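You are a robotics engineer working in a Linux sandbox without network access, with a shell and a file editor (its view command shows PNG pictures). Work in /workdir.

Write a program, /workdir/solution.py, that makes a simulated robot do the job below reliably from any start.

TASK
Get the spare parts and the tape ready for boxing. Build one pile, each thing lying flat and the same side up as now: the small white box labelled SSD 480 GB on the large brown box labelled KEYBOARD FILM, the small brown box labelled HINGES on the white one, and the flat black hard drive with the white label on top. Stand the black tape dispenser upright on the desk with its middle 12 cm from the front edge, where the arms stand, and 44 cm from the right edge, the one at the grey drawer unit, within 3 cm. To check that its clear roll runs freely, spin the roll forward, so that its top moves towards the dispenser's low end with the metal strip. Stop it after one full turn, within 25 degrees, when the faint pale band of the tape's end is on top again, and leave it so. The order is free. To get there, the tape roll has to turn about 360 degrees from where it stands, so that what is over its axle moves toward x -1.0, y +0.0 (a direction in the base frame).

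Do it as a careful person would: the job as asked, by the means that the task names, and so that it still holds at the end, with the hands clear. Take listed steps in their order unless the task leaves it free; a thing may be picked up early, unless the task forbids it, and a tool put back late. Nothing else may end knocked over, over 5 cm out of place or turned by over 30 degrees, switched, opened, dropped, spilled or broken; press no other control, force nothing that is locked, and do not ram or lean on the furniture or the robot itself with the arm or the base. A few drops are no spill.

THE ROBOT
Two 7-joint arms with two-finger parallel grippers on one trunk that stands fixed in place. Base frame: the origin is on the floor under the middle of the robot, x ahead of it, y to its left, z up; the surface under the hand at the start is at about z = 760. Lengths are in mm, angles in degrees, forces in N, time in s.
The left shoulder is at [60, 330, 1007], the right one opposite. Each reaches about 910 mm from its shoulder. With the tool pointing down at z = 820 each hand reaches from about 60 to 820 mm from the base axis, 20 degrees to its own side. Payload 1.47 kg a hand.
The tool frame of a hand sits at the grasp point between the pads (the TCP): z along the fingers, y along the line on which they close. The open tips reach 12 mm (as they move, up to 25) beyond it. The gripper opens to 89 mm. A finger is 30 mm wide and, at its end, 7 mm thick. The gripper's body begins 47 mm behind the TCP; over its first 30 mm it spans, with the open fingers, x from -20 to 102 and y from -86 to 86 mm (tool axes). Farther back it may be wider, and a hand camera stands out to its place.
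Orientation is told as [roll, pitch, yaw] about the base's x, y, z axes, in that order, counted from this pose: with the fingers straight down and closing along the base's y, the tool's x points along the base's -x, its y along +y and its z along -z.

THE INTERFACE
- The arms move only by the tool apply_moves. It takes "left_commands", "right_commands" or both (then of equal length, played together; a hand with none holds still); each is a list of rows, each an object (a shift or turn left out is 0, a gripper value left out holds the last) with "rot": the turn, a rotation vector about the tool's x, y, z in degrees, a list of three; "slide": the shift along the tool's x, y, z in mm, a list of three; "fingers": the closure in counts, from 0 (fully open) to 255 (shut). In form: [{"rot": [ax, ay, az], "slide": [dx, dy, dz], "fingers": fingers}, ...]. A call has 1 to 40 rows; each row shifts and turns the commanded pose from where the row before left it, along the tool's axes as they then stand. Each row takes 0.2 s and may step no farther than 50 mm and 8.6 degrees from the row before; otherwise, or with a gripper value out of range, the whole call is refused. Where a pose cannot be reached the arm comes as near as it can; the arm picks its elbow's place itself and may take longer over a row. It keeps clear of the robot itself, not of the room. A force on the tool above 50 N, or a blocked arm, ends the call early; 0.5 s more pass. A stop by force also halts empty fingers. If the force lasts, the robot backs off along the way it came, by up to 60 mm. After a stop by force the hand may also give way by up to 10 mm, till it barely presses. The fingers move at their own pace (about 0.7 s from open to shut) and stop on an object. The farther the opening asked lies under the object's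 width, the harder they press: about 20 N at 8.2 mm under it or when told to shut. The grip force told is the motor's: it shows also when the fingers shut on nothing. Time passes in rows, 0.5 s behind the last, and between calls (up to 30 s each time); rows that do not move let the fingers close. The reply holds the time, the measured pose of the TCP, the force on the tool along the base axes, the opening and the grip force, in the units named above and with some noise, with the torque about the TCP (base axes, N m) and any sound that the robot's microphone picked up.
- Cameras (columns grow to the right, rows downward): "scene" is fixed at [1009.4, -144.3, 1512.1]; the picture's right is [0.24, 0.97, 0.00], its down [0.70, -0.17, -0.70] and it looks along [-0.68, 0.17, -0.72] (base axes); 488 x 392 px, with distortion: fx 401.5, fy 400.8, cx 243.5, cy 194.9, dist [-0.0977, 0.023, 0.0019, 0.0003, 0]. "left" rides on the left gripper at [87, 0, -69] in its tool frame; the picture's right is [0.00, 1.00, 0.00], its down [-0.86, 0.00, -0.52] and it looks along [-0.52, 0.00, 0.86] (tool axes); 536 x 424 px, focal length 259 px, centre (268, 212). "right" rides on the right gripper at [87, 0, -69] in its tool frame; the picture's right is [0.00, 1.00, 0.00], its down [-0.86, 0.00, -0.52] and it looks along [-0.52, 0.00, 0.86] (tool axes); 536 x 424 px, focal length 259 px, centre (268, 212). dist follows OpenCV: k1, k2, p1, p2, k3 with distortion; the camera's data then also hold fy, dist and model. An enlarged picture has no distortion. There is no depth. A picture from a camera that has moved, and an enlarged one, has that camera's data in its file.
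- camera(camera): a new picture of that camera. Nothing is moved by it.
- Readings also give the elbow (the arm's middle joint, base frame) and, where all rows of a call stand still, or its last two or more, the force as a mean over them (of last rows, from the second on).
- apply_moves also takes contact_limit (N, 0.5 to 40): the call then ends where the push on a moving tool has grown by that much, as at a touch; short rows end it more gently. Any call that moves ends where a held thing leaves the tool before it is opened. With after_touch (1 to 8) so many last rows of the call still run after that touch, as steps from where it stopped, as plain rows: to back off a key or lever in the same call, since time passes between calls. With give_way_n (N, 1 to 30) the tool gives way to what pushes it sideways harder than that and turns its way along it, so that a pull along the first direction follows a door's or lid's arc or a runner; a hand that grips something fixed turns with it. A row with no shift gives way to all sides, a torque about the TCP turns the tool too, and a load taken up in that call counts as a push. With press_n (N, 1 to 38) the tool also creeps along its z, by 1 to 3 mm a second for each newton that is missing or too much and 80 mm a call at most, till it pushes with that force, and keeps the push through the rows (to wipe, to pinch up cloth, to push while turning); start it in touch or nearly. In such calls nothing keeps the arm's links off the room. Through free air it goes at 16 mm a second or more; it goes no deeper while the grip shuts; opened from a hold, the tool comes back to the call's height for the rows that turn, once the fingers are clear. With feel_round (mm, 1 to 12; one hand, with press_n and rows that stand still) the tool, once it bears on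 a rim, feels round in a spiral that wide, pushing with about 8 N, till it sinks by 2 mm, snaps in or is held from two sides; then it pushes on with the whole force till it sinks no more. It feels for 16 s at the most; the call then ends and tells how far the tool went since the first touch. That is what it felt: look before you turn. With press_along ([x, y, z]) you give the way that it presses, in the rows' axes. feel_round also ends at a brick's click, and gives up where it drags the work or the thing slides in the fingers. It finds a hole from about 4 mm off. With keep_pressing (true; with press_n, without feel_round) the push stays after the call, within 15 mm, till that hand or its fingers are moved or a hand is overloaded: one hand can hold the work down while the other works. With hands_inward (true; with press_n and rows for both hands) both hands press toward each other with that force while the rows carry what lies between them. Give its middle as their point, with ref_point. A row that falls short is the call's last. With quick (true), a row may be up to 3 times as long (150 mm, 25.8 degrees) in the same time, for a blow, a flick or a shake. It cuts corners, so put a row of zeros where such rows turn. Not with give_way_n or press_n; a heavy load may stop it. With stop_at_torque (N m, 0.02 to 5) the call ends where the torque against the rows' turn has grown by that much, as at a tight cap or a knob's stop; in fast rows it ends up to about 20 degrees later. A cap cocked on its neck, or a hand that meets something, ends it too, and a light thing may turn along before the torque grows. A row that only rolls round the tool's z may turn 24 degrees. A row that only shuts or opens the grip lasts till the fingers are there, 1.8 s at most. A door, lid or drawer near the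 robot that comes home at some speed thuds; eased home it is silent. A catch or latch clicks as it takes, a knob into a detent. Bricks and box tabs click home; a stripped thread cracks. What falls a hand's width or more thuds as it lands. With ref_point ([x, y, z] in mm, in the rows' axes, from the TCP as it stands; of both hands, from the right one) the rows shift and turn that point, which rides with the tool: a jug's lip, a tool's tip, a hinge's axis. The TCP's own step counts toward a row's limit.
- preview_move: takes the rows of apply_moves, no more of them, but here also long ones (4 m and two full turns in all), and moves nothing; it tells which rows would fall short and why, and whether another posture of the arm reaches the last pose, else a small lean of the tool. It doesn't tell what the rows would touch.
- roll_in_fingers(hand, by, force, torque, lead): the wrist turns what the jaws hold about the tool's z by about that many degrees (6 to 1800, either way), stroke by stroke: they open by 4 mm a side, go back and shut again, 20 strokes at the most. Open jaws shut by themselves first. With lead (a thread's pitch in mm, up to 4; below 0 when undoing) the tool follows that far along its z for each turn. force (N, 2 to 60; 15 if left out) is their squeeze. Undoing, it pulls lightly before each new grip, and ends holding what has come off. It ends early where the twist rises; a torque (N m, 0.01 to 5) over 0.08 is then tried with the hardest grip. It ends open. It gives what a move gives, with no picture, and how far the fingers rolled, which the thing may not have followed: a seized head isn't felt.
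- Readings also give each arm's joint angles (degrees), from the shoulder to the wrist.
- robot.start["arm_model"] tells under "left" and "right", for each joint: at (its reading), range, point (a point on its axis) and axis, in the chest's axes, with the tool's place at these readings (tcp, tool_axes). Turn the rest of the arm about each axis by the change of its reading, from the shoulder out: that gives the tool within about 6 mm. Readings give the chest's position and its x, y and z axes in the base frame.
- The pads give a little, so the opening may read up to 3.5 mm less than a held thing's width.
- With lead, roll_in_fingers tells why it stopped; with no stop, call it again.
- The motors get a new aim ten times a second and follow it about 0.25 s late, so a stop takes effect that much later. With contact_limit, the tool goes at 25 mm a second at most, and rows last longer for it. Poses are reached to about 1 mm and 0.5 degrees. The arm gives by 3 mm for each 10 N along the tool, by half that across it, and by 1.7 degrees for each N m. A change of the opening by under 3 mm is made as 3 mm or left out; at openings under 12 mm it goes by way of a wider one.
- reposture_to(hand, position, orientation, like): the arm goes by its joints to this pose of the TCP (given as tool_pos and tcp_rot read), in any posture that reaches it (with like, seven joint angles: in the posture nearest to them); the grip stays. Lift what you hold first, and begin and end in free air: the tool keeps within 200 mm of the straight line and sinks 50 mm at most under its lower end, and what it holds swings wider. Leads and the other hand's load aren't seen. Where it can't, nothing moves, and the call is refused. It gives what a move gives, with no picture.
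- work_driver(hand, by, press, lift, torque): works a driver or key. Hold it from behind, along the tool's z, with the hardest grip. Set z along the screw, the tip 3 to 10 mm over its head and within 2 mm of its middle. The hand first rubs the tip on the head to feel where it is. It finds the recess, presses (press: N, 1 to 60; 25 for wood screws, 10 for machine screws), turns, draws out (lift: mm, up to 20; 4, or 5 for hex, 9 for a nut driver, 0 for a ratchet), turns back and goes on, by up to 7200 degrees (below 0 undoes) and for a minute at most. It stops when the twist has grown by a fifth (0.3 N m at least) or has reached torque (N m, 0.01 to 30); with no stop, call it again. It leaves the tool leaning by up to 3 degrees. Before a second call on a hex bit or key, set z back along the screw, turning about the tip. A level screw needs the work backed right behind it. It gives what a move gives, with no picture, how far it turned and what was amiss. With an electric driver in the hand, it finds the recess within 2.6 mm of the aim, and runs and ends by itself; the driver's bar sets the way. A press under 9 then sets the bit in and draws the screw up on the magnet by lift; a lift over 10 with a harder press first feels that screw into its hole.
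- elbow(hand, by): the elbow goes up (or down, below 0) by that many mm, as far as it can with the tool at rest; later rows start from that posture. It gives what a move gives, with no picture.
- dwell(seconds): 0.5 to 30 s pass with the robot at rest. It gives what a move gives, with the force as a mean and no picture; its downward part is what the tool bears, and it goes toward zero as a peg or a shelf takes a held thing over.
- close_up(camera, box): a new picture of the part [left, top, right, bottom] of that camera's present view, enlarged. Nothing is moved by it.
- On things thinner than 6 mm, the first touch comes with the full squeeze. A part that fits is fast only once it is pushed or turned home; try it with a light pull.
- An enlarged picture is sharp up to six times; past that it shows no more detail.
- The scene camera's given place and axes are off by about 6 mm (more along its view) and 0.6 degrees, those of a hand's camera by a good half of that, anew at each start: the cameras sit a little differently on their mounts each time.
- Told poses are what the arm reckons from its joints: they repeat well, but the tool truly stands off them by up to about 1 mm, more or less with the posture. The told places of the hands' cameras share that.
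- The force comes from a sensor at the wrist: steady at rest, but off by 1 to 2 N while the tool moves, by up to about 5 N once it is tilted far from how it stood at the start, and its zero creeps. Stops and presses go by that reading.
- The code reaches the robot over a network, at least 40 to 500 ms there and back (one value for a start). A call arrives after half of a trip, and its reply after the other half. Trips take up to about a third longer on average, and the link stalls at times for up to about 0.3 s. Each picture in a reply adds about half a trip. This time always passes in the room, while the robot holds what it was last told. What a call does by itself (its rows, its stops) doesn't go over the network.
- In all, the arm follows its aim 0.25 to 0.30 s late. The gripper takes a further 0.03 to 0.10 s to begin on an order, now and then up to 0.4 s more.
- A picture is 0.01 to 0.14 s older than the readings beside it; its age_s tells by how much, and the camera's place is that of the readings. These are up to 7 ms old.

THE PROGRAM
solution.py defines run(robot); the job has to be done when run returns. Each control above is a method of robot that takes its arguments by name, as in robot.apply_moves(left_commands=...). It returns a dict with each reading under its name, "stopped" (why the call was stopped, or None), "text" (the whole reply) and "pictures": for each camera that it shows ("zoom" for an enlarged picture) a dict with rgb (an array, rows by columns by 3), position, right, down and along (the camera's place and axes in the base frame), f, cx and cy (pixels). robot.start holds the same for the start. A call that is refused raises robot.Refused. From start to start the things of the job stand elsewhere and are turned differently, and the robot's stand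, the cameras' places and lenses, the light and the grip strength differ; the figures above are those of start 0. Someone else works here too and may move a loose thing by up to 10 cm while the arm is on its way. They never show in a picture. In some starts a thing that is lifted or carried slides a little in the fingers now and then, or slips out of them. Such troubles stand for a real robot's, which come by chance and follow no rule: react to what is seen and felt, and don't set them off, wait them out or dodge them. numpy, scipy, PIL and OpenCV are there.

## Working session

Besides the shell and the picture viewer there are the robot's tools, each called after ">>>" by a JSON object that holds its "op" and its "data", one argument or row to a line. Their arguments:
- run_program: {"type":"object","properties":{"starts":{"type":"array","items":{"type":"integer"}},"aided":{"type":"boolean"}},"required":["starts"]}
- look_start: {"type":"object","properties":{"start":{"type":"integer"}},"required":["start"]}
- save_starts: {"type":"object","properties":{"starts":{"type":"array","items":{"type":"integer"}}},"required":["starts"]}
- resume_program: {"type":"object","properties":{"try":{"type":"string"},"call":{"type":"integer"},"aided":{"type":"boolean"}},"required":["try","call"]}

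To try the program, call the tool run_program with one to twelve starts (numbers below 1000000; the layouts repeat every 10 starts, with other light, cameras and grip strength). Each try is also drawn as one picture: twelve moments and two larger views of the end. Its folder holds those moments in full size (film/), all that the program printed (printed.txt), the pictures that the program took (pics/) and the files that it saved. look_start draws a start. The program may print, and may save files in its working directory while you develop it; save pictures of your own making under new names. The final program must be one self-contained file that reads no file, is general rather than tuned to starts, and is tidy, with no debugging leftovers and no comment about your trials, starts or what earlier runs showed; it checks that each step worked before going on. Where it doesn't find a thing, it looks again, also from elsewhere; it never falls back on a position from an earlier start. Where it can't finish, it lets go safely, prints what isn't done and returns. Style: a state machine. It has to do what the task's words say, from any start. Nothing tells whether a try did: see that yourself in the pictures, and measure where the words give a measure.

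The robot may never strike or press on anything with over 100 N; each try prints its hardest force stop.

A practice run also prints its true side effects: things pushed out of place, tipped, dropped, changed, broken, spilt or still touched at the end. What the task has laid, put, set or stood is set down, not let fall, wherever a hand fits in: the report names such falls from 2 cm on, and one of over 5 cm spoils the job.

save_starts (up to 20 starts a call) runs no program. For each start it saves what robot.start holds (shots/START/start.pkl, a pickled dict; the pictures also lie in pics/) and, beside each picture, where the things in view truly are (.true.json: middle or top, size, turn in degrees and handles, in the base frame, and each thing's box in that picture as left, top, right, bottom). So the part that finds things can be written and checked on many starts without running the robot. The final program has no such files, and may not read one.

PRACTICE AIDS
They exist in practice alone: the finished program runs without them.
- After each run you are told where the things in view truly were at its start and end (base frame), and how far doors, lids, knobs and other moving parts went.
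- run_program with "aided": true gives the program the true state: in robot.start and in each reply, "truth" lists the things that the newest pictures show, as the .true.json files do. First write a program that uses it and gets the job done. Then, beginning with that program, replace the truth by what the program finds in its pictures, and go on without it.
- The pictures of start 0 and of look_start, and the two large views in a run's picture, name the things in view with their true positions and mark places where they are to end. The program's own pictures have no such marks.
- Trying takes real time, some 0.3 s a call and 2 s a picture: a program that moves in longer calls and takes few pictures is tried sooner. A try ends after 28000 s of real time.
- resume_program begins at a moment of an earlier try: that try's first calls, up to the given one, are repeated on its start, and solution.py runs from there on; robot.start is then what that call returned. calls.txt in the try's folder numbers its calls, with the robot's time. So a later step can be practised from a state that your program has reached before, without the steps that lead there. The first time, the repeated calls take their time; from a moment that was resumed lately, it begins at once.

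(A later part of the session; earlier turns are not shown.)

View /workdir/runs/007_start0/film.png

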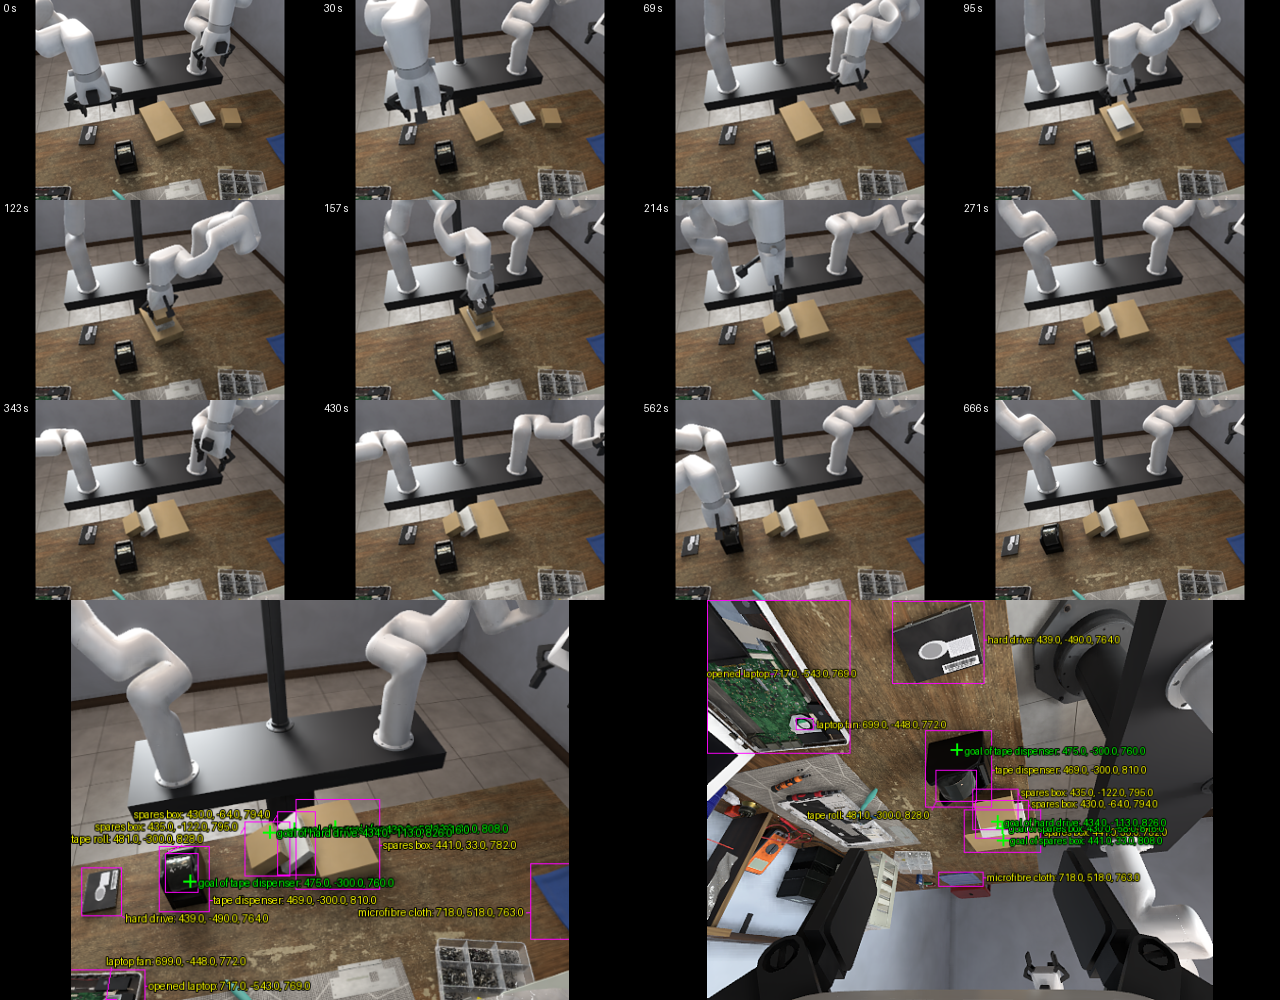

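```bash
cd /workdir; wc -l dev/*.py; cat dev/p0_head.py dev/p1_vision.py
```

```text
   10 dev/cam.py
   65 dev/dbg.py
   11 dev/e1.py
   37 dev/e2.py
   28 dev/e3.py
   42 dev/e4.py
   36 dev/fitmodel.py
   14 dev/grid.py
   40 dev/lib0.py
   11 dev/mont.py
   18 dev/ov.py
   16 dev/ov2.py
  131 dev/p0_head.py
  457 dev/p1_vision.py
  196 dev/p2_arms.py
  596 dev/p3_job.py
   35 dev/stats.py
   12 dev/summ.py
   40 dev/tv.py
   21 dev/tv2.py
 1816 total
"""Pile up the spare parts, stand the tape dispenser at its place and spin its roll once.

Lengths are in mm and angles in degrees, in the robot's base frame.
The file has four parts: geometry, vision, the arms, and the state machine that does the job.
"""
import itertools
import math
from collections import Counter
from dataclasses import dataclass, replace
from enum import Enum, auto

import cv2
import numpy as np
from scipy.optimize import least_squares
from scipy.spatial.transform import Rotation

# ---------------------------------------------------------------- geometry

LARGE, WHITE, SMALL = "KEYBOARD FILM box", "SSD box", "HINGES box"
DRIVE, DISPENSER = "hard drive", "tape dispenser"
PILE = (LARGE, WHITE, SMALL, DRIVE)
SIZES = {LARGE: (200, 130, 45), WHITE: (120, 80, 22), SMALL: (90, 75, 40),
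         DRIVE: (100, 70, 8), DISPENSER: (106, 74, 101)}
FROM_FRONT, FROM_RIGHT = 120.0, 440.0
NOMINAL_DESK_Z = 760.0

# Patches on the drive's top (x from, x to, y from, y to): its label, and the black around it.
LABEL_PATCHES = ((-22, 6, -5, 5), (14, 40, -12, -2), (0, 42, -31, -25))
BLACK_PATCHES = ((-45, -34, -29, 29), (-30, 44, 16, 29), (-30, -12, -29, -16))

# The dispenser's own frame has x from its low end to its high end, and z up from the desk.
WALL_OUTLINE = ((-52, 0), (-49, 50), (-39, 72), (-14, 86), (20, 87.5), (39, 98), (48, 92), (51.5, 80), (51.5, 0))
WALL_Y = 36.5
METAL_STRIP = ((-47.5, -27.3, 74), (-47.5, 27.3, 74), (-40.3, 27.3, 75), (-40.3, -27.3, 75))
AXLE = np.array([12.0, 0.0, 68.0])
ROLL_RADIUS, ROLL_WIDTH, BAND_WIDTH = 33.3, 48.4, 38

UP = np.array([0.0, 0.0, 1.0])
CUBE = np.array(list(itertools.product((-1.0, 1.0), repeat=3)))


def wrap(angle, period=360.0):
    return (angle + period / 2) % period - period / 2


def turn_z(angle):
    c, s = math.cos(math.radians(angle)), math.sin(math.radians(angle))
    return np.array([[c, -s, 0.0], [s, c, 0.0], [0.0, 0.0, 1.0]])


def bearing(vector):
    return math.degrees(math.atan2(vector[1], vector[0]))


def block(low, high):
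    """The eight corners of a block."""
    low, high = np.array(low, float), np.array(high, float)
    return (low + high) / 2 + CUBE * (high - low) / 2


def lattice(*spans):
    """Points on a regular lattice; each span is (from, to, count)."""
    return np.array(list(itertools.product(*(np.linspace(*span) for span in spans))))


@dataclass(frozen=True)
class Thing:
    """A thing lying flat: the middle of its underside, and the bearing of its long side."""
    name: str
    foot: np.ndarray
    yaw: float

    @property
    def size(self):
        return np.array(SIZES[self.name], float)

    @property
    def top(self):
        return self.foot[2] + self.size[2]

    def to_base(self, points):
        return np.asarray(points, float) @ turn_z(self.yaw).T + self.foot

    def to_own(self, points):
        return (np.asarray(points, float) - self.foot) @ turn_z(self.yaw)

    def corners(self):
        return self.to_base((CUBE + UP) * self.size / 2)

    def skin(self):
        """Points spread over the thing's bulk."""
        return self.to_base(lattice((-0.5, 0.5, 11), (-0.5, 0.5, 9), (0, 1, 2)) * self.size)

    def distance(self, points):
        """How far the nearest of the points is from the thing's block; 0 if one is inside."""
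        excess = np.abs(self.to_own(points) - UP * self.size[2] / 2) - self.size / 2
        return float(np.linalg.norm(np.maximum(excess, 0), axis=-1).min())

    def hides(self, points, eye):
        """Which of the points lie behind the thing as seen from the eye."""
        origin = self.to_own(eye) - UP * self.size[2] / 2
        rays = self.to_own(points) - self.to_own(eye) + 1e-9
        half = self.size / 2 - 0.5
        first, second = (-half - origin) / rays, (half - origin) / rays
        enter, leave = np.minimum(first, second).max(-1), np.maximum(first, second).min(-1)
        return (enter < leave) & (enter < 1) & (leave > 0)

    def apart(self, other):
        return float(np.linalg.norm(self.foot[:2] - other.foot[:2]))

    def rests_on(self, other):
        over = (np.abs(other.to_own(self.foot)[:2]) < other.size[:2] / 2 + 5).all()
        return bool(over) and abs(self.foot[2] - other.top) < 3


@dataclass(frozen=True)
class Desk:
    """The desk's top: its front right corner, and the bearing in which it leads away from the robot."""
    corner: np.ndarray
    yaw: float

    @property
    def z(self):
        return float(self.corner[2])

    def point(self, from_front, from_right):
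        return self.corner + turn_z(self.yaw) @ np.array([from_front, from_right, 0.0])

    def to_own(self, points):
        return (np.asarray(points, float) - self.corner) @ turn_z(self.yaw)


# ---------------------------------------------------------------- vision

def step(value, width):
    """A soft 0-to-1 step at value = 0."""
    return np.clip(0.5 + value / (2 * width), 0, 1)


def sample(image, pixels):
    pixels = pixels.astype(np.float32)
    flat = pixels.reshape(-1, pixels.shape[-2], 2)
    values = cv2.remap(image, flat, None, cv2.INTER_LINEAR, borderMode=cv2.BORDER_CONSTANT)
    return values.reshape(pixels.shape[:-1] + image.shape[2:])


class Lens:
    """What is learnt about one hand camera: how it sits on its mount, and how the wood looks in it."""

    def __init__(self):
        self.shift, self.twist = np.zeros(3), np.zeros(3)
        self.wood = None


class View:
    """A picture with its camera, and the solids (fingers, load, other hand) that block it."""

    def __init__(self, picture, lens, solids):
        self.lens = lens
        self.told_eye = np.array(picture["position"], float)
        self.told_axes = np.array([picture[key] for key in ("right", "down", "along")], float).T
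        self.focus, self.centre = picture["f"], np.array([picture["cx"], picture["cy"]]) - 0.5
        self.rgb = np.asarray(picture["rgb"], np.float32)
        logs = np.log(cv2.GaussianBlur(self.rgb, (0, 0), 0.7) + 8)
        self.light, self.warmth = logs.mean(2), logs[..., 0] - logs[..., 2]
        self.detail = self.light - cv2.GaussianBlur(self.light, (0, 0), 2.5)
        self.grain = cv2.GaussianBlur(np.abs(self.detail), (0, 0), 2)
        self.colour = np.dstack([self.light, self.warmth])
        self.materials = None
        self.free = np.zeros(self.light.shape, np.float32)
        self.free[2:-2, 2:-2] = 1
        self.set_mount()
        for solid in solids:
            ahead = solid[(solid - self.eye) @ self.axes[:, 2] > 10]
            if len(ahead) >= 3:
                outline = cv2.convexHull(self.project(ahead).round().astype(np.int32))
                cv2.fillConvexPoly(self.free, outline, 0)
        self.free = cv2.erode(self.free, np.ones((7, 7), np.uint8))

    def set_mount(self):
        self.eye = self.told_eye + self.told_axes @ self.lens.shift
        self.axes = self.told_axes @ Rotation.from_rotvec(self.lens.twist, degrees=True).as_matrix()

    def project(self, points):
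        seen = (points - self.eye) @ self.axes
        pixels = seen[..., :2] / np.maximum(seen[..., 2:], 1e-3) * self.focus + self.centre
        return np.clip(pixels, -2e4, 2e4)

    def shows(self, points, things=()):
        """Which of the points are in the picture and hidden neither by the robot nor by the things."""
        clear = sample(self.free, self.project(points)) > 0.99
        for thing in things:
            clear &= ~thing.hides(points, self.eye)
        return clear

    def on_plane(self, pixels, z):
        rays = np.c_[(pixels - self.centre) / self.focus, np.ones(len(pixels))] @ self.axes.T
        return self.eye + rays * (z - self.eye[2]) / rays[:, 2:]

    def wood_pixels(self):
        """Light, warmth and grain of the pixels that look like the desk's wood."""
        warm = (self.free > 0) & (self.warmth > 0.3) & (self.grain > 0.012)
        return np.c_[self.light[warm], self.warmth[warm], self.grain[warm]]

    def looks(self, kind):
        """How much each pixel looks like the given material, from 0 to 1."""
        if self.materials is None:
            self.materials = self.sort_pixels()
        return self.materials[kind]

    def sort_pixels(self):
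        light, warmth, grain = self.lens.wood
        pixels = self.wood_pixels()
        if len(pixels) > 0.1 * self.light.size:
            light = np.median(pixels[:, 0])
        light, warmth = self.light - light, self.warmth - warmth
        warm = step(warmth + 0.23, 0.08) * step(light + 1.0, 0.2)
        grey = (1 - warm) * step(warmth + 0.8, 0.1)
        smooth = step(0.55 - self.grain / grain, 0.15)
        materials = {"warm": warm, "wood": warm * (1 - smooth), "grey": grey,
                     "card": warm * smooth * step(light - 0.05, 0.1),
                     "white": grey * smooth * step(light - 0.3, 0.1),
                     "pale": grey * step(light - 0.3, 0.1),
                     "dark": grey * step(0.3 - light, 0.1), "light": light}
        return {kind: share.astype(np.float32) for kind, share in materials.items()}


def plane_grid(x_range, y_range, z, cell):
    xs, ys = np.meshgrid(np.arange(*x_range, cell), np.arange(*y_range, cell), indexing="ij")
    return np.dstack([xs, ys, np.full(xs.shape, z)])


def seen_on(views, kind, points):
    """The mean look of points over the views that show them, and the weight of those views."""
    total, weight = np.zeros(points.shape[:-1], np.float32), np.zeros(points.shape[:-1], np.float32)
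    for view in views:
        pixels = view.project(points)
        rays = view.eye - points
        steepness = np.clip(rays[..., 2] / np.linalg.norm(rays, axis=-1), 0, 1) ** 4
        share = sample(view.free, pixels) * steepness
        total += share * sample(view.looks(kind), pixels)
        weight += share
    return total / np.maximum(weight, 1e-6), weight


def match_grain(views, z):
    """Pixels of the same spot of wood in two views: a list of (view, view, pixels, pixels)."""
    cell, half, reach = 1.5, 14, 9
    grid = plane_grid((250, 950), (-850, 750), z, cell)
    flats = []
    for view in views:
        pixels = view.project(grid)
        near = np.linalg.norm(grid[..., :2] - view.eye[:2], axis=-1) < 1.1 * (view.eye[2] - z)
        light = sample(view.light, pixels)
        detail = cv2.GaussianBlur(light, (0, 0), 0.8) - cv2.GaussianBlur(light, (0, 0), 3)
        wood = sample(view.looks("wood") * view.free, pixels) * near
        flats.append((detail, cv2.blur(wood, (2 * half + 1,) * 2) > 0.8))
    matches, margin = [], half + reach
    for (i, (first, good_i)), (j, (second, good_j)) in itertools.combinations(enumerate(flats), 2):
        spots = np.argwhere((good_i & good_j)[margin:-margin:16, margin:-margin:16]) * 16 + margin
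        here, there = [], []
        for row, col in spots[::1 + len(spots) // 80]:
            patch = first[row - half:row + half + 1, col - half:col + half + 1]
            area = second[row - margin:row + margin + 1, col - margin:col + margin + 1]
            likeness = cv2.matchTemplate(area, patch, cv2.TM_CCOEFF_NORMED)
            r, c = np.unravel_index(likeness.argmax(), likeness.shape)
            if likeness[r, c] > 0.6 and 0 < r < 2 * reach and 0 < c < 2 * reach:
                lag = [r - reach + peak_offset(likeness[r - 1:r + 2, c]),
                       c - reach + peak_offset(likeness[r, c - 1:c + 2]), 0]
                here.append(grid[row, col])
                there.append(grid[row, col] + cell * np.array(lag))
        if len(here) >= 4:
            matches.append((views[i], views[j], views[i].project(np.array(here)),
                            views[j].project(np.array(there))))
    return matches


def peak_offset(three):
    return 0.5 * (three[0] - three[2]) / min(three[0] - 2 * three[1] + three[2], -1e-9)


def calibrate(views, z, z_doubt):
    """Finds the cameras' mount errors and the desk's height from the wood's grain seen twice.

    Returns that height, or None if there is too little grain or the views do not agree.
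    """
    lenses = list({id(view.lens): view.lens for view in views}.values())
    for lens in lenses:
        lens.wood = np.median(np.vstack([v.wood_pixels() for v in views if v.lens is lens]), axis=0)
    matches = match_grain(views, z)
    if sum(len(match[2]) for match in matches) < 60:
        return None
    spreads = np.array([2.5, 2.5, 2.5, 0.3, 0.3, 0.3] * len(lenses) + [z_doubt])

    def mismatch(values):
        values = values * spreads
        for lens, own in zip(lenses, values[:-1].reshape(-1, 6)):
            lens.shift, lens.twist = own[:3], own[3:]
        for view in views:
            view.set_mount()
        height = z + values[-1]
        return np.concatenate([(a.on_plane(p, height) - b.on_plane(q, height))[:, :2].ravel()
                               for a, b, p, q in matches])

    def cost(values):
        errors = mismatch(values)
        return np.r_[np.sign(errors) * np.sqrt(np.log1p(errors ** 2)) / 3, values]

    best = least_squares(cost, np.zeros(len(spreads))).x
    return z + best[-1] * z_doubt if np.median(np.abs(mismatch(best))) < 1.5 else None


def border_line(warm, seen, grid):
    """The straight border where, down the rows of the maps, the floor ends and a stretch of wood begins."""
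    def mean_from(share, rows):
        sums = np.cumsum(np.pad(share * seen, ((1, rows - 1), (0, 0))), axis=0)
        return (sums[rows:] - sums[:-rows]) / rows

    span = 8
    rise = mean_from(1 - warm, span)[:-span] + mean_from(warm, span)[span:]
    rise[mean_from(warm, 60)[span:] < 0.8] = 0
    points = []
    for col in range(rise.shape[1]):
        rows = np.flatnonzero(rise[:, col] > 1.7)
        if len(rows):
            row = rows[0] + rise[rows[0]:rows[0] + span, col].argmax() + span
            points.append((grid[row, col, :2] + grid[row - 1, col, :2]) / 2)
    points = np.array(points)
    if len(points) < 40:
        return None
    pairs = np.random.default_rng(0).integers(len(points), size=(200, 2))
    best = np.zeros(len(points), bool)
    for a, b in points[pairs]:
        length = np.linalg.norm(b - a)
        if length > 50:
            close = np.abs((points - a) @ np.array([a[1] - b[1], b[0] - a[0]])) < 3 * length
            best = close if close.sum() > best.sum() else best
    if best.sum() < max(40, 0.5 * len(points)):
        return None
    middle = points[best].mean(0)
    return middle, np.linalg.svd(points[best] - middle, full_matrices=False)[2][0]


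def find_desk(views, z):
    """The desk, from its front and right edges against the floor, or None."""
    grid = plane_grid((200, 900), (-1000, 600), z, 2.0)
    warm, weight = seen_on(views, "warm", grid)
    front = border_line(warm, weight > 0.05, grid)
    if front is None:
        return None
    inward = np.array([front[1][1], -front[1][0]]) * np.sign(front[1][1])
    # A camera in front of the desk sees its front face too, so the edge is taken from the others.
    above = [view for view in views if (view.eye[:2] - front[0]) @ inward > 10]
    warm, weight = seen_on(above, "warm", grid)
    front = border_line(warm, weight > 0.05, grid) or front
    depth = (grid[..., :2] - front[0]) @ inward
    strip = (weight > 0.05) & (depth > 10) & (depth < 240) & (grid[..., 1] < -350)
    right = border_line(warm.T, strip.T, grid.transpose(1, 0, 2))
    if right is None or abs(front[1] @ right[1]) > 0.08:
        return None
    corner = front[0] + front[1] * ((right[0] - front[0]) @ front[1])
    return Desk(np.append(corner, z), wrap(bearing(front[1]) + 90, 180))


def edges_of(name):
    """A thing's edges in its own frame: (start, end, how far inside the silhouette it still shows)."""
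    def ring(points, depth):
        return [(a, b, depth) for a, b in zip(points, points[1:] + points[:1])]

    if name == DISPENSER:
        edges = ring(list(METAL_STRIP), math.inf)
        for side in (-1, 1):
            edges += [(a, b, 5.0 if min(a[2], b[2]) > 60 else 0.4)
                      for a, b, _ in ring([(x, side * WALL_Y, z) for x, z in WALL_OUTLINE], 0)]
            rim = [roll_point(angle, side * ROLL_WIDTH / 2) for angle in (-36, 0, 36)]
            edges += ring(rim, math.inf)[:2]
        return edges + [((x, -WALL_Y, z), (x, WALL_Y, z), 0.4) for x, z in (WALL_OUTLINE[0], (51, 24))]
    length, width, height = SIZES[name]
    plan = [(sx * length / 2, sy * width / 2) for sx, sy in ((-1, -1), (1, -1), (1, 1), (-1, 1))]
    return (ring([(x, y, height) for x, y in plan], math.inf) + ring([(x, y, 0) for x, y in plan], 0.4)
            + [((x, y, 0), (x, y, height), 0.4) for x, y in plan])


def roll_point(angle, across):
    """A point on the tape roll in the dispenser's frame, turned forward from the top by the angle."""
    angle = math.radians(angle)
    return AXLE + [-ROLL_RADIUS * math.sin(angle), across, ROLL_RADIUS * math.cos(angle)]


def edge_pieces(thing, view, others):
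    """The thing's edges that the view shows, cut into pieces of eight points each."""
    edges = edges_of(thing.name)
    ends = thing.to_base([(a, b) for a, b, _ in edges])
    if ((ends - view.eye) @ view.axes[:, 2]).min() < 15:
        return np.zeros((0, 8, 3))
    pixels = view.project(ends)
    outline = cv2.convexHull(pixels.reshape(-1, 2).astype(np.float32))
    pieces = []
    for (a, b), (p, q), (_, _, depth) in zip(ends, pixels, edges):
        inside = cv2.pointPolygonTest(outline, tuple(map(float, (p + q) / 2)), True)
        if np.linalg.norm(q - p) > 5 and inside * np.linalg.norm(a - view.eye) / view.focus < depth:
            count = max(1, round(np.linalg.norm(b - a) / 22))
            shares = np.linspace(0.04, 0.96, count * 8).reshape(count, 8, 1)
            pieces.extend(a + shares * (b - a))
    pieces = np.array(pieces).reshape(-1, 8, 3)
    return pieces[view.shows(pieces, others).all(1)] if len(pieces) else pieces


def edge_evidence(thing, view, others, reach):
    """For each edge piece: the contrast across it at each offset in pixels, how that offset
    follows a shift (x, y) and a turn of the thing, and the piece's weight."""
    pieces = edge_pieces(thing, view, others)
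    if not len(pieces):
        return None
    pixels, middles = view.project(pieces), pieces.mean(1)
    along = pixels[:, -1] - pixels[:, 0]
    lengths = np.linalg.norm(along, axis=1)
    normals = np.c_[-along[:, 1], along[:, 0]] / lengths[:, None]
    nudges = (np.array([1.0, 0, 0]), np.array([0, 1.0, 0]), np.cross(UP, middles - thing.foot) * math.pi / 180)
    slopes = np.array([((view.project(middles + n) - view.project(middles)) * normals).sum(1) for n in nudges]).T
    offsets = np.arange(-2 * reach - 2, 2 * reach + 3) / 2
    spots = pixels[:, :, None] + normals[:, None, None] * offsets[:, None]
    colour = sample(view.colour, spots).mean(1)
    free = sample(view.free, spots).min(1)
    contrast = np.linalg.norm(colour[:, 4:] - colour[:, :-4], axis=2) * (np.minimum(free[:, 4:], free[:, :-4]) > 0.99)
    return contrast, slopes, np.sqrt(lengths)


def fit_edges(thing, views, others=(), play=12.0):
    """Shifts and turns the thing till its edges lie on those of the pictures.

    Returns the thing and the share of its visible edges that the pictures bear out;
    that share is 0 if too little is seen to fix both position and turn.
    """
    trials = lattice(*[(-1, 1, 13)] * 3)
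    radius = np.linalg.norm(thing.size[:2]) / 2
    for span in (play, play / 2, 3.0, 1.0, 0.0):
        reach = int(4 + 2.5 * span * max(v.focus / np.linalg.norm(v.eye - thing.foot) for v in views))
        evidence = [e for e in (edge_evidence(thing, view, others, reach) for view in views) if e]
        if not evidence:
            return thing, 0.0
        contrast, slopes, weights = (np.concatenate(parts) for parts in zip(*evidence))
        if span == 0:
            break
        moves = trials * span * np.array([1, 1, math.degrees(1 / radius)])
        places = np.clip(2 * (slopes @ moves.T + reach), 0, contrast.shape[1] - 1.001)
        strength = np.sqrt(contrast + 0.02)
        if span > 3:
            strength = cv2.dilate(strength, np.ones((1, 2 * int(span / 6) + 1), np.uint8))
        index, rows = places.astype(int), np.arange(len(strength))[:, None]
        values = strength[rows, index] + (places - index) * (strength[rows, index + 1] - strength[rows, index])
        move = moves[(weights @ values - 1e-4 * np.abs(trials).sum(1)).argmax()]
        thing = replace(thing, foot=thing.foot + [move[0], move[1], 0], yaw=thing.yaw + move[2])
    near = contrast[:, 2 * reach - 2:2 * reach + 3].max(1)
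    borne = (near > 0.09) & (near > 0.6 * contrast.max(1))
    hold = slopes[borne] / np.linalg.norm(slopes[borne, :2], axis=1, keepdims=True) * [1, 1, math.degrees(1 / radius)]
    fixed = np.linalg.eigvalsh(hold.T @ hold)[0] > 0.25
    return thing, float(weights[borne].sum() / weights.sum()) * fixed


def mean_look(kind, points, views, others):
    """The mean look of those points that the views show, or None if they show too few."""
    values = []
    for view in views:
        values.extend(sample(view.looks(kind), view.project(points))[view.shows(points, others)])
    return float(np.mean(values)) if len(values) >= 6 else None


def top_points(thing, inset):
    x, y = thing.size[:2] / 2 - inset
    height = AXLE[2] if thing.name == DISPENSER else thing.size[2]
    return thing.to_base(lattice((-x, x, 23), (-y, y, 15), (height, height, 1)))


def shown_share(thing, views, others):
    """The share of the thing's top that at least one view shows."""
    return float(np.any([view.shows(top_points(thing, 0), others) for view in views], axis=0).mean())


def likeness(thing, views, others):
    """How well the thing's visible top has that thing's colours and marks, from 0 to 1."""
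    def look(kind, points, unseen=0.0):
        value = mean_look(kind, points, views, others)
        return unseen if value is None else value

    def patches(which, sign):
        return thing.to_base(np.vstack([lattice((x0, x1, 7), (y0, y1, 4), (thing.size[2], thing.size[2], 1))
                                        for x0, x1, y0, y1 in which]) * [sign, sign, 1])

    if thing.name == DRIVE:
        label = max(look("light", patches(LABEL_PATCHES, sign), -9) - look("light", patches(BLACK_PATCHES, sign), 9)
                    for sign in (-1, 1))
        return float(step(look("grey", top_points(thing, 4)) - 0.6, 0.2) * step(label - 0.4, 0.15))
    if thing.name == DISPENSER:
        (x0, y0, z0), _, (x1, y1, z1), _ = METAL_STRIP
        strip = lattice((x0 + 2, x1 - 2, 2), (y0 + 5, y1 - 5, 8), ((z0 + z1) / 2, (z0 + z1) / 2, 1))
        shine = look("light", thing.to_base(strip), 9) - look("light", thing.to_base(strip + [11, 0, 0]), 0)
        return float(step(look("grey", top_points(thing, 4)) - 0.6, 0.2) * step(shine - 0.4, 0.3))
    if thing.name == WHITE:
        return float(step(look("pale", top_points(thing, 4)) - 0.5, 0.25))
    return float(step(look("card", top_points(thing, 10)) - 0.4, 0.25))


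def candidates(name, views, desk, level, allowed):
    """Likely places of a thing that lies at this level: where a patch of its size has its colour."""
    cell = 3.0
    length, width, height = SIZES[name]
    kind, inset = {LARGE: ("card", 6), SMALL: ("card", 6), WHITE: ("white", 6),
                   DRIVE: ("grey", 0), DISPENSER: ("dark", 0)}[name]
    grid = plane_grid((desk.corner[0] - 120, desk.corner[0] + 560), (desk.corner[1] - 60, 800),
                      level + min(height, 60), cell)
    own = desk.to_own(grid)
    possible = allowed(grid) & (own[..., 0] > 0) & (own[..., 0] < 440) & (own[..., 1] > 0)
    if not possible.any():
        return []
    rows, cols = np.nonzero(possible)
    window = np.s_[max(rows.min() - 50, 0):rows.max() + 50, max(cols.min() - 50, 0):cols.max() + 50]
    grid, possible = grid[window], possible[window]
    look, weight = seen_on(views, kind, grid)
    known = (weight > 0.02).astype(np.float32)
    ticks = np.arange(-48, 49) * cell
    best, best_yaw = np.full(look.shape, -1.0), np.zeros(look.shape)
    for yaw in range(-90, 90, 6):
        spots = np.dstack(np.meshgrid(ticks, ticks, indexing="ij")) @ turn_z(yaw)[:2, :2]
        beyond = np.maximum(np.abs(spots[..., 0]) - length / 2, np.abs(spots[..., 1]) - width / 2) + inset
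        means = []
        for patch in (beyond < 0, (beyond > 2) & (beyond < 20)):
            patch = patch.astype(np.float32) / patch.sum()
            means.append(cv2.filter2D(look * known, -1, patch) / np.maximum(cv2.filter2D(known, -1, patch), 0.6))
        score = np.where(possible, means[0] - means[1], -1)
        best_yaw[score > best] = yaw
        best = np.maximum(best, score)
    found = []
    while len(found) < 4 and best.max() > 0.2:
        row, col = np.unravel_index(best.argmax(), best.shape)
        found.append(Thing(name, np.append(grid[row, col, :2], level), best_yaw[row, col]))
        best[np.linalg.norm(grid - grid[row, col], axis=-1) < 30] = -1
    return found


def confirm(guess, views, others, play=12.0):
    """The thing fitted near the guess, and how sure that is, from 0 to 1."""
    thing, borne = fit_edges(guess, views, others, play)
    return thing, borne * likeness(thing, views, others)


def find_thing(name, views, desk, others, near=None, radius=math.inf):
    """The best match for the thing, on the desk or on another box, and how sure it is."""
    results = [(None, 0.0)]
    bases = [other for other in others if other.name in PILE[:PILE.index(name)]] if name in PILE else []
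    for base in [None] + bases:
        level = base.top if base else desk.z

        def allowed(grid):
            fits = np.linalg.norm(grid[..., :2] - (0 if near is None else near[:2]), axis=-1) < radius
            for other in others:
                inside = (np.abs(other.to_own(grid)[..., :2]) < other.size[:2] / 2).all(-1)
                if other is base:
                    fits &= inside
                elif other.foot[2] < level + 3 < other.top:
                    fits &= ~inside
            return fits

        for guess in candidates(name, views, desk, level, allowed):
            for turn in (0, 90, 180, 270) if name == DISPENSER else (0,):
                thing, sure = confirm(replace(guess, yaw=wrap(guess.yaw + turn)), views, others, 18.0)
                results.append((thing, sure * float(step(shown_share(thing, views, ()) - 0.4, 0.2))))
    return max(results, key=lambda result: result[1])


def band_angle(dispenser, view):
    """How far forward of the top the pale band is, or None if the view does not show it."""
    angles = np.arange(-150, 151)
    across = np.linspace(-0.4, 0.4, 25) * ROLL_WIDTH
    points = dispenser.to_base([[roll_point(angle, y) for y in across] for angle in angles])
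    middles = points[:, len(across) // 2]
    rays = view.eye - middles
    facing = ((middles - dispenser.to_base(AXLE)) * rays).sum(1) / ROLL_RADIUS / np.linalg.norm(rays, axis=1)
    usable = (facing > 0.3) & view.shows(points).all(1)
    light = sample(view.light, view.project(points))
    jumps = np.roll(light, -2, axis=0) - np.roll(light, 2, axis=0)
    # The band's ends are sharp and run right across the roll, which glints do not.
    rise, fall = (np.where(usable, np.percentile(sign * jumps, 25, axis=1), 0) for sign in (1, -1))
    rise, fall = (np.max([np.roll(edge, k) for k in (-1, 0, 1)], axis=0) * 0.8 + edge * 0.2 for edge in (rise, fall))
    rise, fall = rise[:-BAND_WIDTH], fall[BAND_WIDTH:]
    scores = np.sqrt(np.maximum(rise, 0) * np.maximum(fall, 0)) * (np.minimum(rise, fall) > 0.06)
    return float(angles[scores.argmax()] + BAND_WIDTH / 2) if scores.max() > 0.12 else None
```

```bash
cd /workdir; cat dev/p2_arms.py dev/dbg.py
```

```text
# ---------------------------------------------------------------- the arms

FULL_GAP, GAP_PER_COUNT = 88.8, 0.35
FINGER_WIDTH = 30.0
FINGERS_DOWN = np.diag([-1.0, 1.0, -1.0])
# Shoulder to wrist with the elbow still well bent; and the wrist's place behind and beside the TCP.
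ARM_SPAN, WRIST_BACK, WRIST_ASIDE = 632.0, 247.0, 76.0
WRIST_MARGIN = 28.0


class Trouble(Exception):
    """A step did not go as it should."""


def tip_depth(gap):
    """How far the finger tips reach beyond the TCP at this opening."""
    return float(np.interp(gap, (0, 26, 47, 61, 68, 75, 82, 88.8), (24.1, 24.5, 22.8, 20.5, 18.7, 16.9, 14.4, 12)))


def gripper_points(gap):
    """Points on those sides of the gripper that could meet something, in the tool frame."""
    tip = tip_depth(gap)
    profile = ((0, 0), (8, 0), (13, 12), (15, 22), (18, 32), (24, 40), (32, 47))
    fingers = [(x, side * (gap / 2 + out), tip - up) for x in np.linspace(-0.5, 0.5, 6) * FINGER_WIDTH
               for side in (-1, 1) for out, up in profile]
    return np.vstack([fingers, lattice((-21, 21, 5), (-87, 87, 19), (-47, -47, 1)),
                      lattice((30, 103, 8), (-25, 25, 6), (-47, -47, 1)),
                      lattice((-60, 50, 8), (-88, 88, 12), (-77, -77, 1))])


def finger_blocks(gap):
    """Blocks round the fingers and their links, in the tool frame."""
    blocks = [block((-30, -90, -60), (30, 90, -45))]
    for side in (-1, 1):
        blocks.append(block((-16, side * (gap / 2 - 1), -45), (16, side * (gap / 2 + 16), tip_depth(gap) + 3)))
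        blocks.append(block((-16, side * gap / 2, -50), (18, side * 90, -22)))
    return blocks


@dataclass(frozen=True)
class Pose:
    """A pose of the TCP. The camera looks towards the bearing yaw; lean lifts the camera's side."""
    pos: np.ndarray
    yaw: float
    lean: float = 0.0

    @property
    def axes(self):
        return Rotation.from_euler("yz", [self.lean, self.yaw], degrees=True).as_matrix() @ FINGERS_DOWN

    def to_base(self, points):
        return points @ self.axes.T + self.pos

    def raised(self, by):
        return replace(self, pos=self.pos + by * UP)

    def at_height(self, z):
        return self.raised(z - self.pos[2])

    def towards(self, other, share):
        return Pose(self.pos + share * (other.pos - self.pos), self.yaw + share * (other.yaw - self.yaw),
                    self.lean + share * (other.lean - self.lean))


class Hand:
    """One arm with its gripper and camera. It keeps track of the pose that it was last told."""

    def __init__(self, robot, name, readings):
        self.robot, self.name, self.readings = robot, name, readings
        self.side = 1 if name == "left" else -1
        self.shoulder = np.add(readings["chest position"], robot.start["arm_model"][name]["point"][1])
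        self.lens = Lens()
        self.told_pos, self.told_axes = self.pos, self.axes

    def read(self, what):
        return self.readings[f"{self.name}_{what}"]

    @property
    def pos(self):
        return np.array(self.read("tool_pos"), float)

    @property
    def axes(self):
        return Rotation.from_euler("xyz", self.read("tcp_rot"), degrees=True).as_matrix() @ FINGERS_DOWN

    @property
    def gap(self):
        return self.read("finger_gap")

    @property
    def pose(self):
        """The told pose, its yaw wound as far as the wrist is."""
        _, lean, yaw = Rotation.from_matrix(self.told_axes @ FINGERS_DOWN).as_euler("xyz", degrees=True)
        wound = bearing(self.pos - self.shoulder) + 180 + self.side * self.read("joint angles")[6]
        return Pose(self.told_pos, wound + wrap(yaw - wound), lean)

    def wrist_turn(self, pose):
        """The wrist's turn at the pose, from 0 at one end of its range to 360 at the other."""
        return (pose.yaw - bearing(pose.pos - self.shoulder)) % 360

    def wound(self, pose):
        return replace(pose, yaw=bearing(pose.pos - self.shoulder) + self.wrist_turn(pose))

    def stretch(self, pose):
        along = pose.axes[:, 2]
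        arm = pose.pos - WRIST_BACK * along - self.shoulder
        return math.hypot(np.linalg.norm(np.cross(arm, along)) - WRIST_ASIDE, arm @ along)

    def reaches(self, pose):
        return self.stretch(pose) < ARM_SPAN and abs(self.wrist_turn(pose) - 180) < 180 - WRIST_MARGIN

    def within_reach(self, pose):
        """The pose, drawn back towards the shoulder as far as is needed to reach it."""
        inward = turn_z(bearing(self.shoulder - pose.pos))[:, 0]
        for back in range(0, 400, 5):
            nearer = replace(pose, pos=pose.pos + back * inward)
            if self.stretch(nearer) < ARM_SPAN:
                return nearer
        raise Trouble(f"the {self.name} hand cannot reach that high")

    def send(self, rows, **options):
        """Plays the rows; returns why they were stopped, or None."""
        for first in range(0, len(rows), 40):
            reply = self.robot.apply_moves(**{f"{self.name}_commands": rows[first:first + 40]}, **options)
            self.readings.update(reply)
            if reply["stopped"]:
                return reply["stopped"]
        return None

    def follow(self, way, speed, **options):
        """Moves from the told pose through the poses of the way; returns why it was stopped, or None."""
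        way = [self.pose] + list(way)
        efforts = [max(np.linalg.norm(b.pos - a.pos) / (0.2 * speed), math.hypot(b.yaw - a.yaw, b.lean - a.lean) / 8)
                   for a, b in zip(way, way[1:])]
        marks = np.cumsum([0] + efforts) + 1e-6 * np.arange(len(way))
        ramp = [] if options or marks[-1] < 2 else [0.3, 0.65]
        paces = np.array(ramp + [1.0] * math.ceil(marks[-1] - 2 * sum(ramp)) + ramp[::-1])
        rows, pos, axes = [], self.told_pos, self.told_axes
        for place in np.interp(np.cumsum(paces) / paces.sum() * marks[-1], marks, np.arange(len(way))):
            index = min(int(place), len(way) - 2)
            pose = way[index].towards(way[index + 1], place - index)
            rows.append({"rot": Rotation.from_matrix(axes.T @ pose.axes).as_rotvec(degrees=True).tolist(),
                         "slide": (axes.T @ (pose.pos - pos)).tolist()})
            pos, axes = pose.pos, pose.axes
        stopped = self.send(rows, **options)
        # The readings scatter round the told pose, so they only correct it in part unless they are far off.
        twist = Rotation.from_matrix(axes.T @ self.axes).as_rotvec(degrees=True)
        trust = 1.0 if stopped or np.linalg.norm(self.pos - pos) > 2.5 or np.linalg.norm(twist) > 1.5 else 0.4
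        self.told_pos = pos + trust * (self.pos - pos)
        self.told_axes = axes @ Rotation.from_rotvec(trust * twist, degrees=True).as_matrix()
        return stopped

    def is_at(self, pose, within):
        twist = Rotation.from_matrix(pose.axes.T @ self.axes).magnitude()
        return np.linalg.norm(self.pos - pose.pos) < within and math.degrees(twist) < within

    def go(self, *way, speed=220.0, within=4.0):
        """Moves through free air and makes sure that it got there."""
        way = [self.wound(pose) for pose in way]
        for _ in range(3):
            stopped = self.follow(way, speed)
            if stopped:
                raise Trouble(f"the {self.name} hand was stopped: {stopped}")
            if self.is_at(way[-1], within):
                return
            way = way[-1:]
        if not self.is_at(way[-1], 4.0):
            raise Trouble(f"the {self.name} hand fell short of its aim")

    def shift(self, by, speed, **options):
        pose = self.pose
        return self.follow([replace(pose, pos=pose.pos + by)], speed, **options)

    def lower(self, z, speed, force):
        """Goes straight down to z, or till it meets something with that force; tells whether it was stopped."""
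        drop = self.told_pos[2] - z
        return drop > 0.2 and self.shift(-drop * UP, speed, contact_limit=force) is not None

    def rise(self, z):
        if self.pos[2] < z - 5:
            stopped = self.follow([self.within_reach(self.pose.at_height(z))], 150.0)
            if stopped:
                raise Trouble(f"the {self.name} hand was stopped: {stopped}")

    def set_gap(self, gap):
        counts = 255 if gap <= 0 else max(0, round((FULL_GAP - gap) / GAP_PER_COUNT))
        self.send([{"fingers": counts}])

    def blocks(self, whole):
        """Blocks round the fingers, or round the whole hand and wrist, in the base frame."""
        blocks = finger_blocks(self.gap)
        if whole:
            blocks += [block((-70, -70, -330), (70, 70, -45)), block((20, -30, -110), (105, 30, -45))]
        return [points @ self.axes.T + self.pos for points in blocks]


# ---- development logging (not part of the final program)
import time as _t, pickle as _pk
_LOG=open('log.txt','w')
_p=print
def log(*a):
    _p(*a,file=_LOG); _LOG.flush()
def print(*a):
    log('PRINT',*a); _p(*a)
np.set_printoptions(suppress=True,precision=1,linewidth=200)
_NAME={200:LARGE,120:WHITE,90:SMALL,70:DRIVE,74:DISPENSER}
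_TRUE={}; _VIEWS=[]; _J=[None]
def _note(rep):
    for t in rep.get('truth') or []:
        if t['name'] in('spares box','hard drive','tape dispenser'):
            n=_NAME.get(int(round(t['size'][0])),t['name']); new=(np.array(t['centre']),t['yaw']+(90 if n in(DRIVE,DISPENSER) else 0),t['tilt'])
            if n in _TRUE and (np.abs(_TRUE[n][0]-new[0]).max()>2 or abs(wrap(_TRUE[n][1]-new[1]))>2 or abs(_TRUE[n][2]-new[2])>1): log('      TRUE moved',n,_TRUE[n],'->',new)
            _TRUE[n]=new
        if t['name']=='tape roll': _TRUE['roll']=t['now']
class _Proxy:
    def __init__(s,r): s.r=r; s.start=r.start; s.Refused=r.Refused; _note(r.start)
    def __getattr__(s,k):
        f=getattr(s.r,k)
        def g(**kw):
            rep=f(**kw); _note(rep)
            if k=='apply_moves':
                h='left' if 'left_commands' in kw else 'right'; o={a:b for a,b in kw.items() if 'commands' not in a}
                log('    mv',h[0],len(kw[h+'_commands']),o or '',kw[h+'_commands'][0].get('fingers',''),'t',rep['time_s'],rep[h+'_tool_pos'],rep[h+'_tcp_rot'],'F',rep[h+'_ft_force'],'T',rep[h+'_wrist_torque'],'gap',rep[h+'_finger_gap'],rep[h+'_finger_force'],'q',np.round(rep[h+'_joint angles']).astype(int),(rep['stopped'] or '')[:110],[l for l in rep['text'].split('\n') if 'sound' in l or 'heard' in l or 'microphone' in l] or '')
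            return rep
        return g
def _wrapstate(name):
    f=getattr(Job,name)
    def g(s):
        t=_t.process_time(); log('STATE',name,'t',s.readings['time_s']); r=f(s)
        if name=='choose' and s.move: m=s.move; log('   move',m.thing.name,m.thing.foot,round(m.thing.yaw),'->',m.target.foot,round(m.target.yaw),m.grip.hand.name,m.grip.flip,m.grip.along,m.grip.lean,'room %.1f'%m.grip.room(m.thing,s.others(m.thing.name)),'cpu %.1f'%(_t.process_time()-t))
        if name in('survey','feel_desk'): log('   desk',s.desk,[(h.lens.shift,h.lens.twist*10) for h in s.hands])
        if name=='read_roll': log('   turned %.1f'%s.turned,s.band_seen,'true',_TRUE.get('roll'))
        return r
    setattr(Job,name,g)
for _s in State: _wrapstate(_s.name.lower())
_confirm=confirm; _find=find_thing; _depth=[0]
def _e(t):
    if t is None: return 'None'
    o='%s %.0f'%(t.foot,t.yaw)
    if t.name in _TRUE: c,y,_=_TRUE[t.name]; o+=' err %s %.1f'%(t.foot+[0,0,t.size[2]/2]-c,wrap(t.yaw-y,180))
    return o
def confirm(g,views,others,play=12.0):
    r=_confirm(g,views,others,play)
    if not _depth[0]: log('   confirm',g.name,_e(r[0]),'q %.2f'%r[1],'like %.2f'%likeness(r[0],views,others))
    return r
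def find_thing(name,*a):
    _depth[0]+=1; r=_find(name,*a); _depth[0]-=1; log('   find',name,_e(r[0]),'q %.2f'%r[1]); return r
_band=band_angle
def band_angle(d,v):
    r=_band(d,v); log('   band',r); _BANDS.append((d.foot,d.yaw,len(_VIEWS)-1,_TRUE.get('roll'),_J[0].turned)); return r
_BANDS=[]
_vi=View.__init__
def _init(s,picture,lens,solids):
    _vi(s,picture,lens,solids); _VIEWS.append((picture,lens,solids,dict(_TRUE)))
View.__init__=_init
def run(robot):
    j=Job(_Proxy(robot)); _J[0]=j
    try: j.run()
    finally:
        _pk.dump(dict(views=[(p,id(l),s,t) for p,l,s,t in _VIEWS],lenses={id(h.lens):vars(h.lens) for h in j.hands},bands=_BANDS),open('views.pkl','wb'))
```

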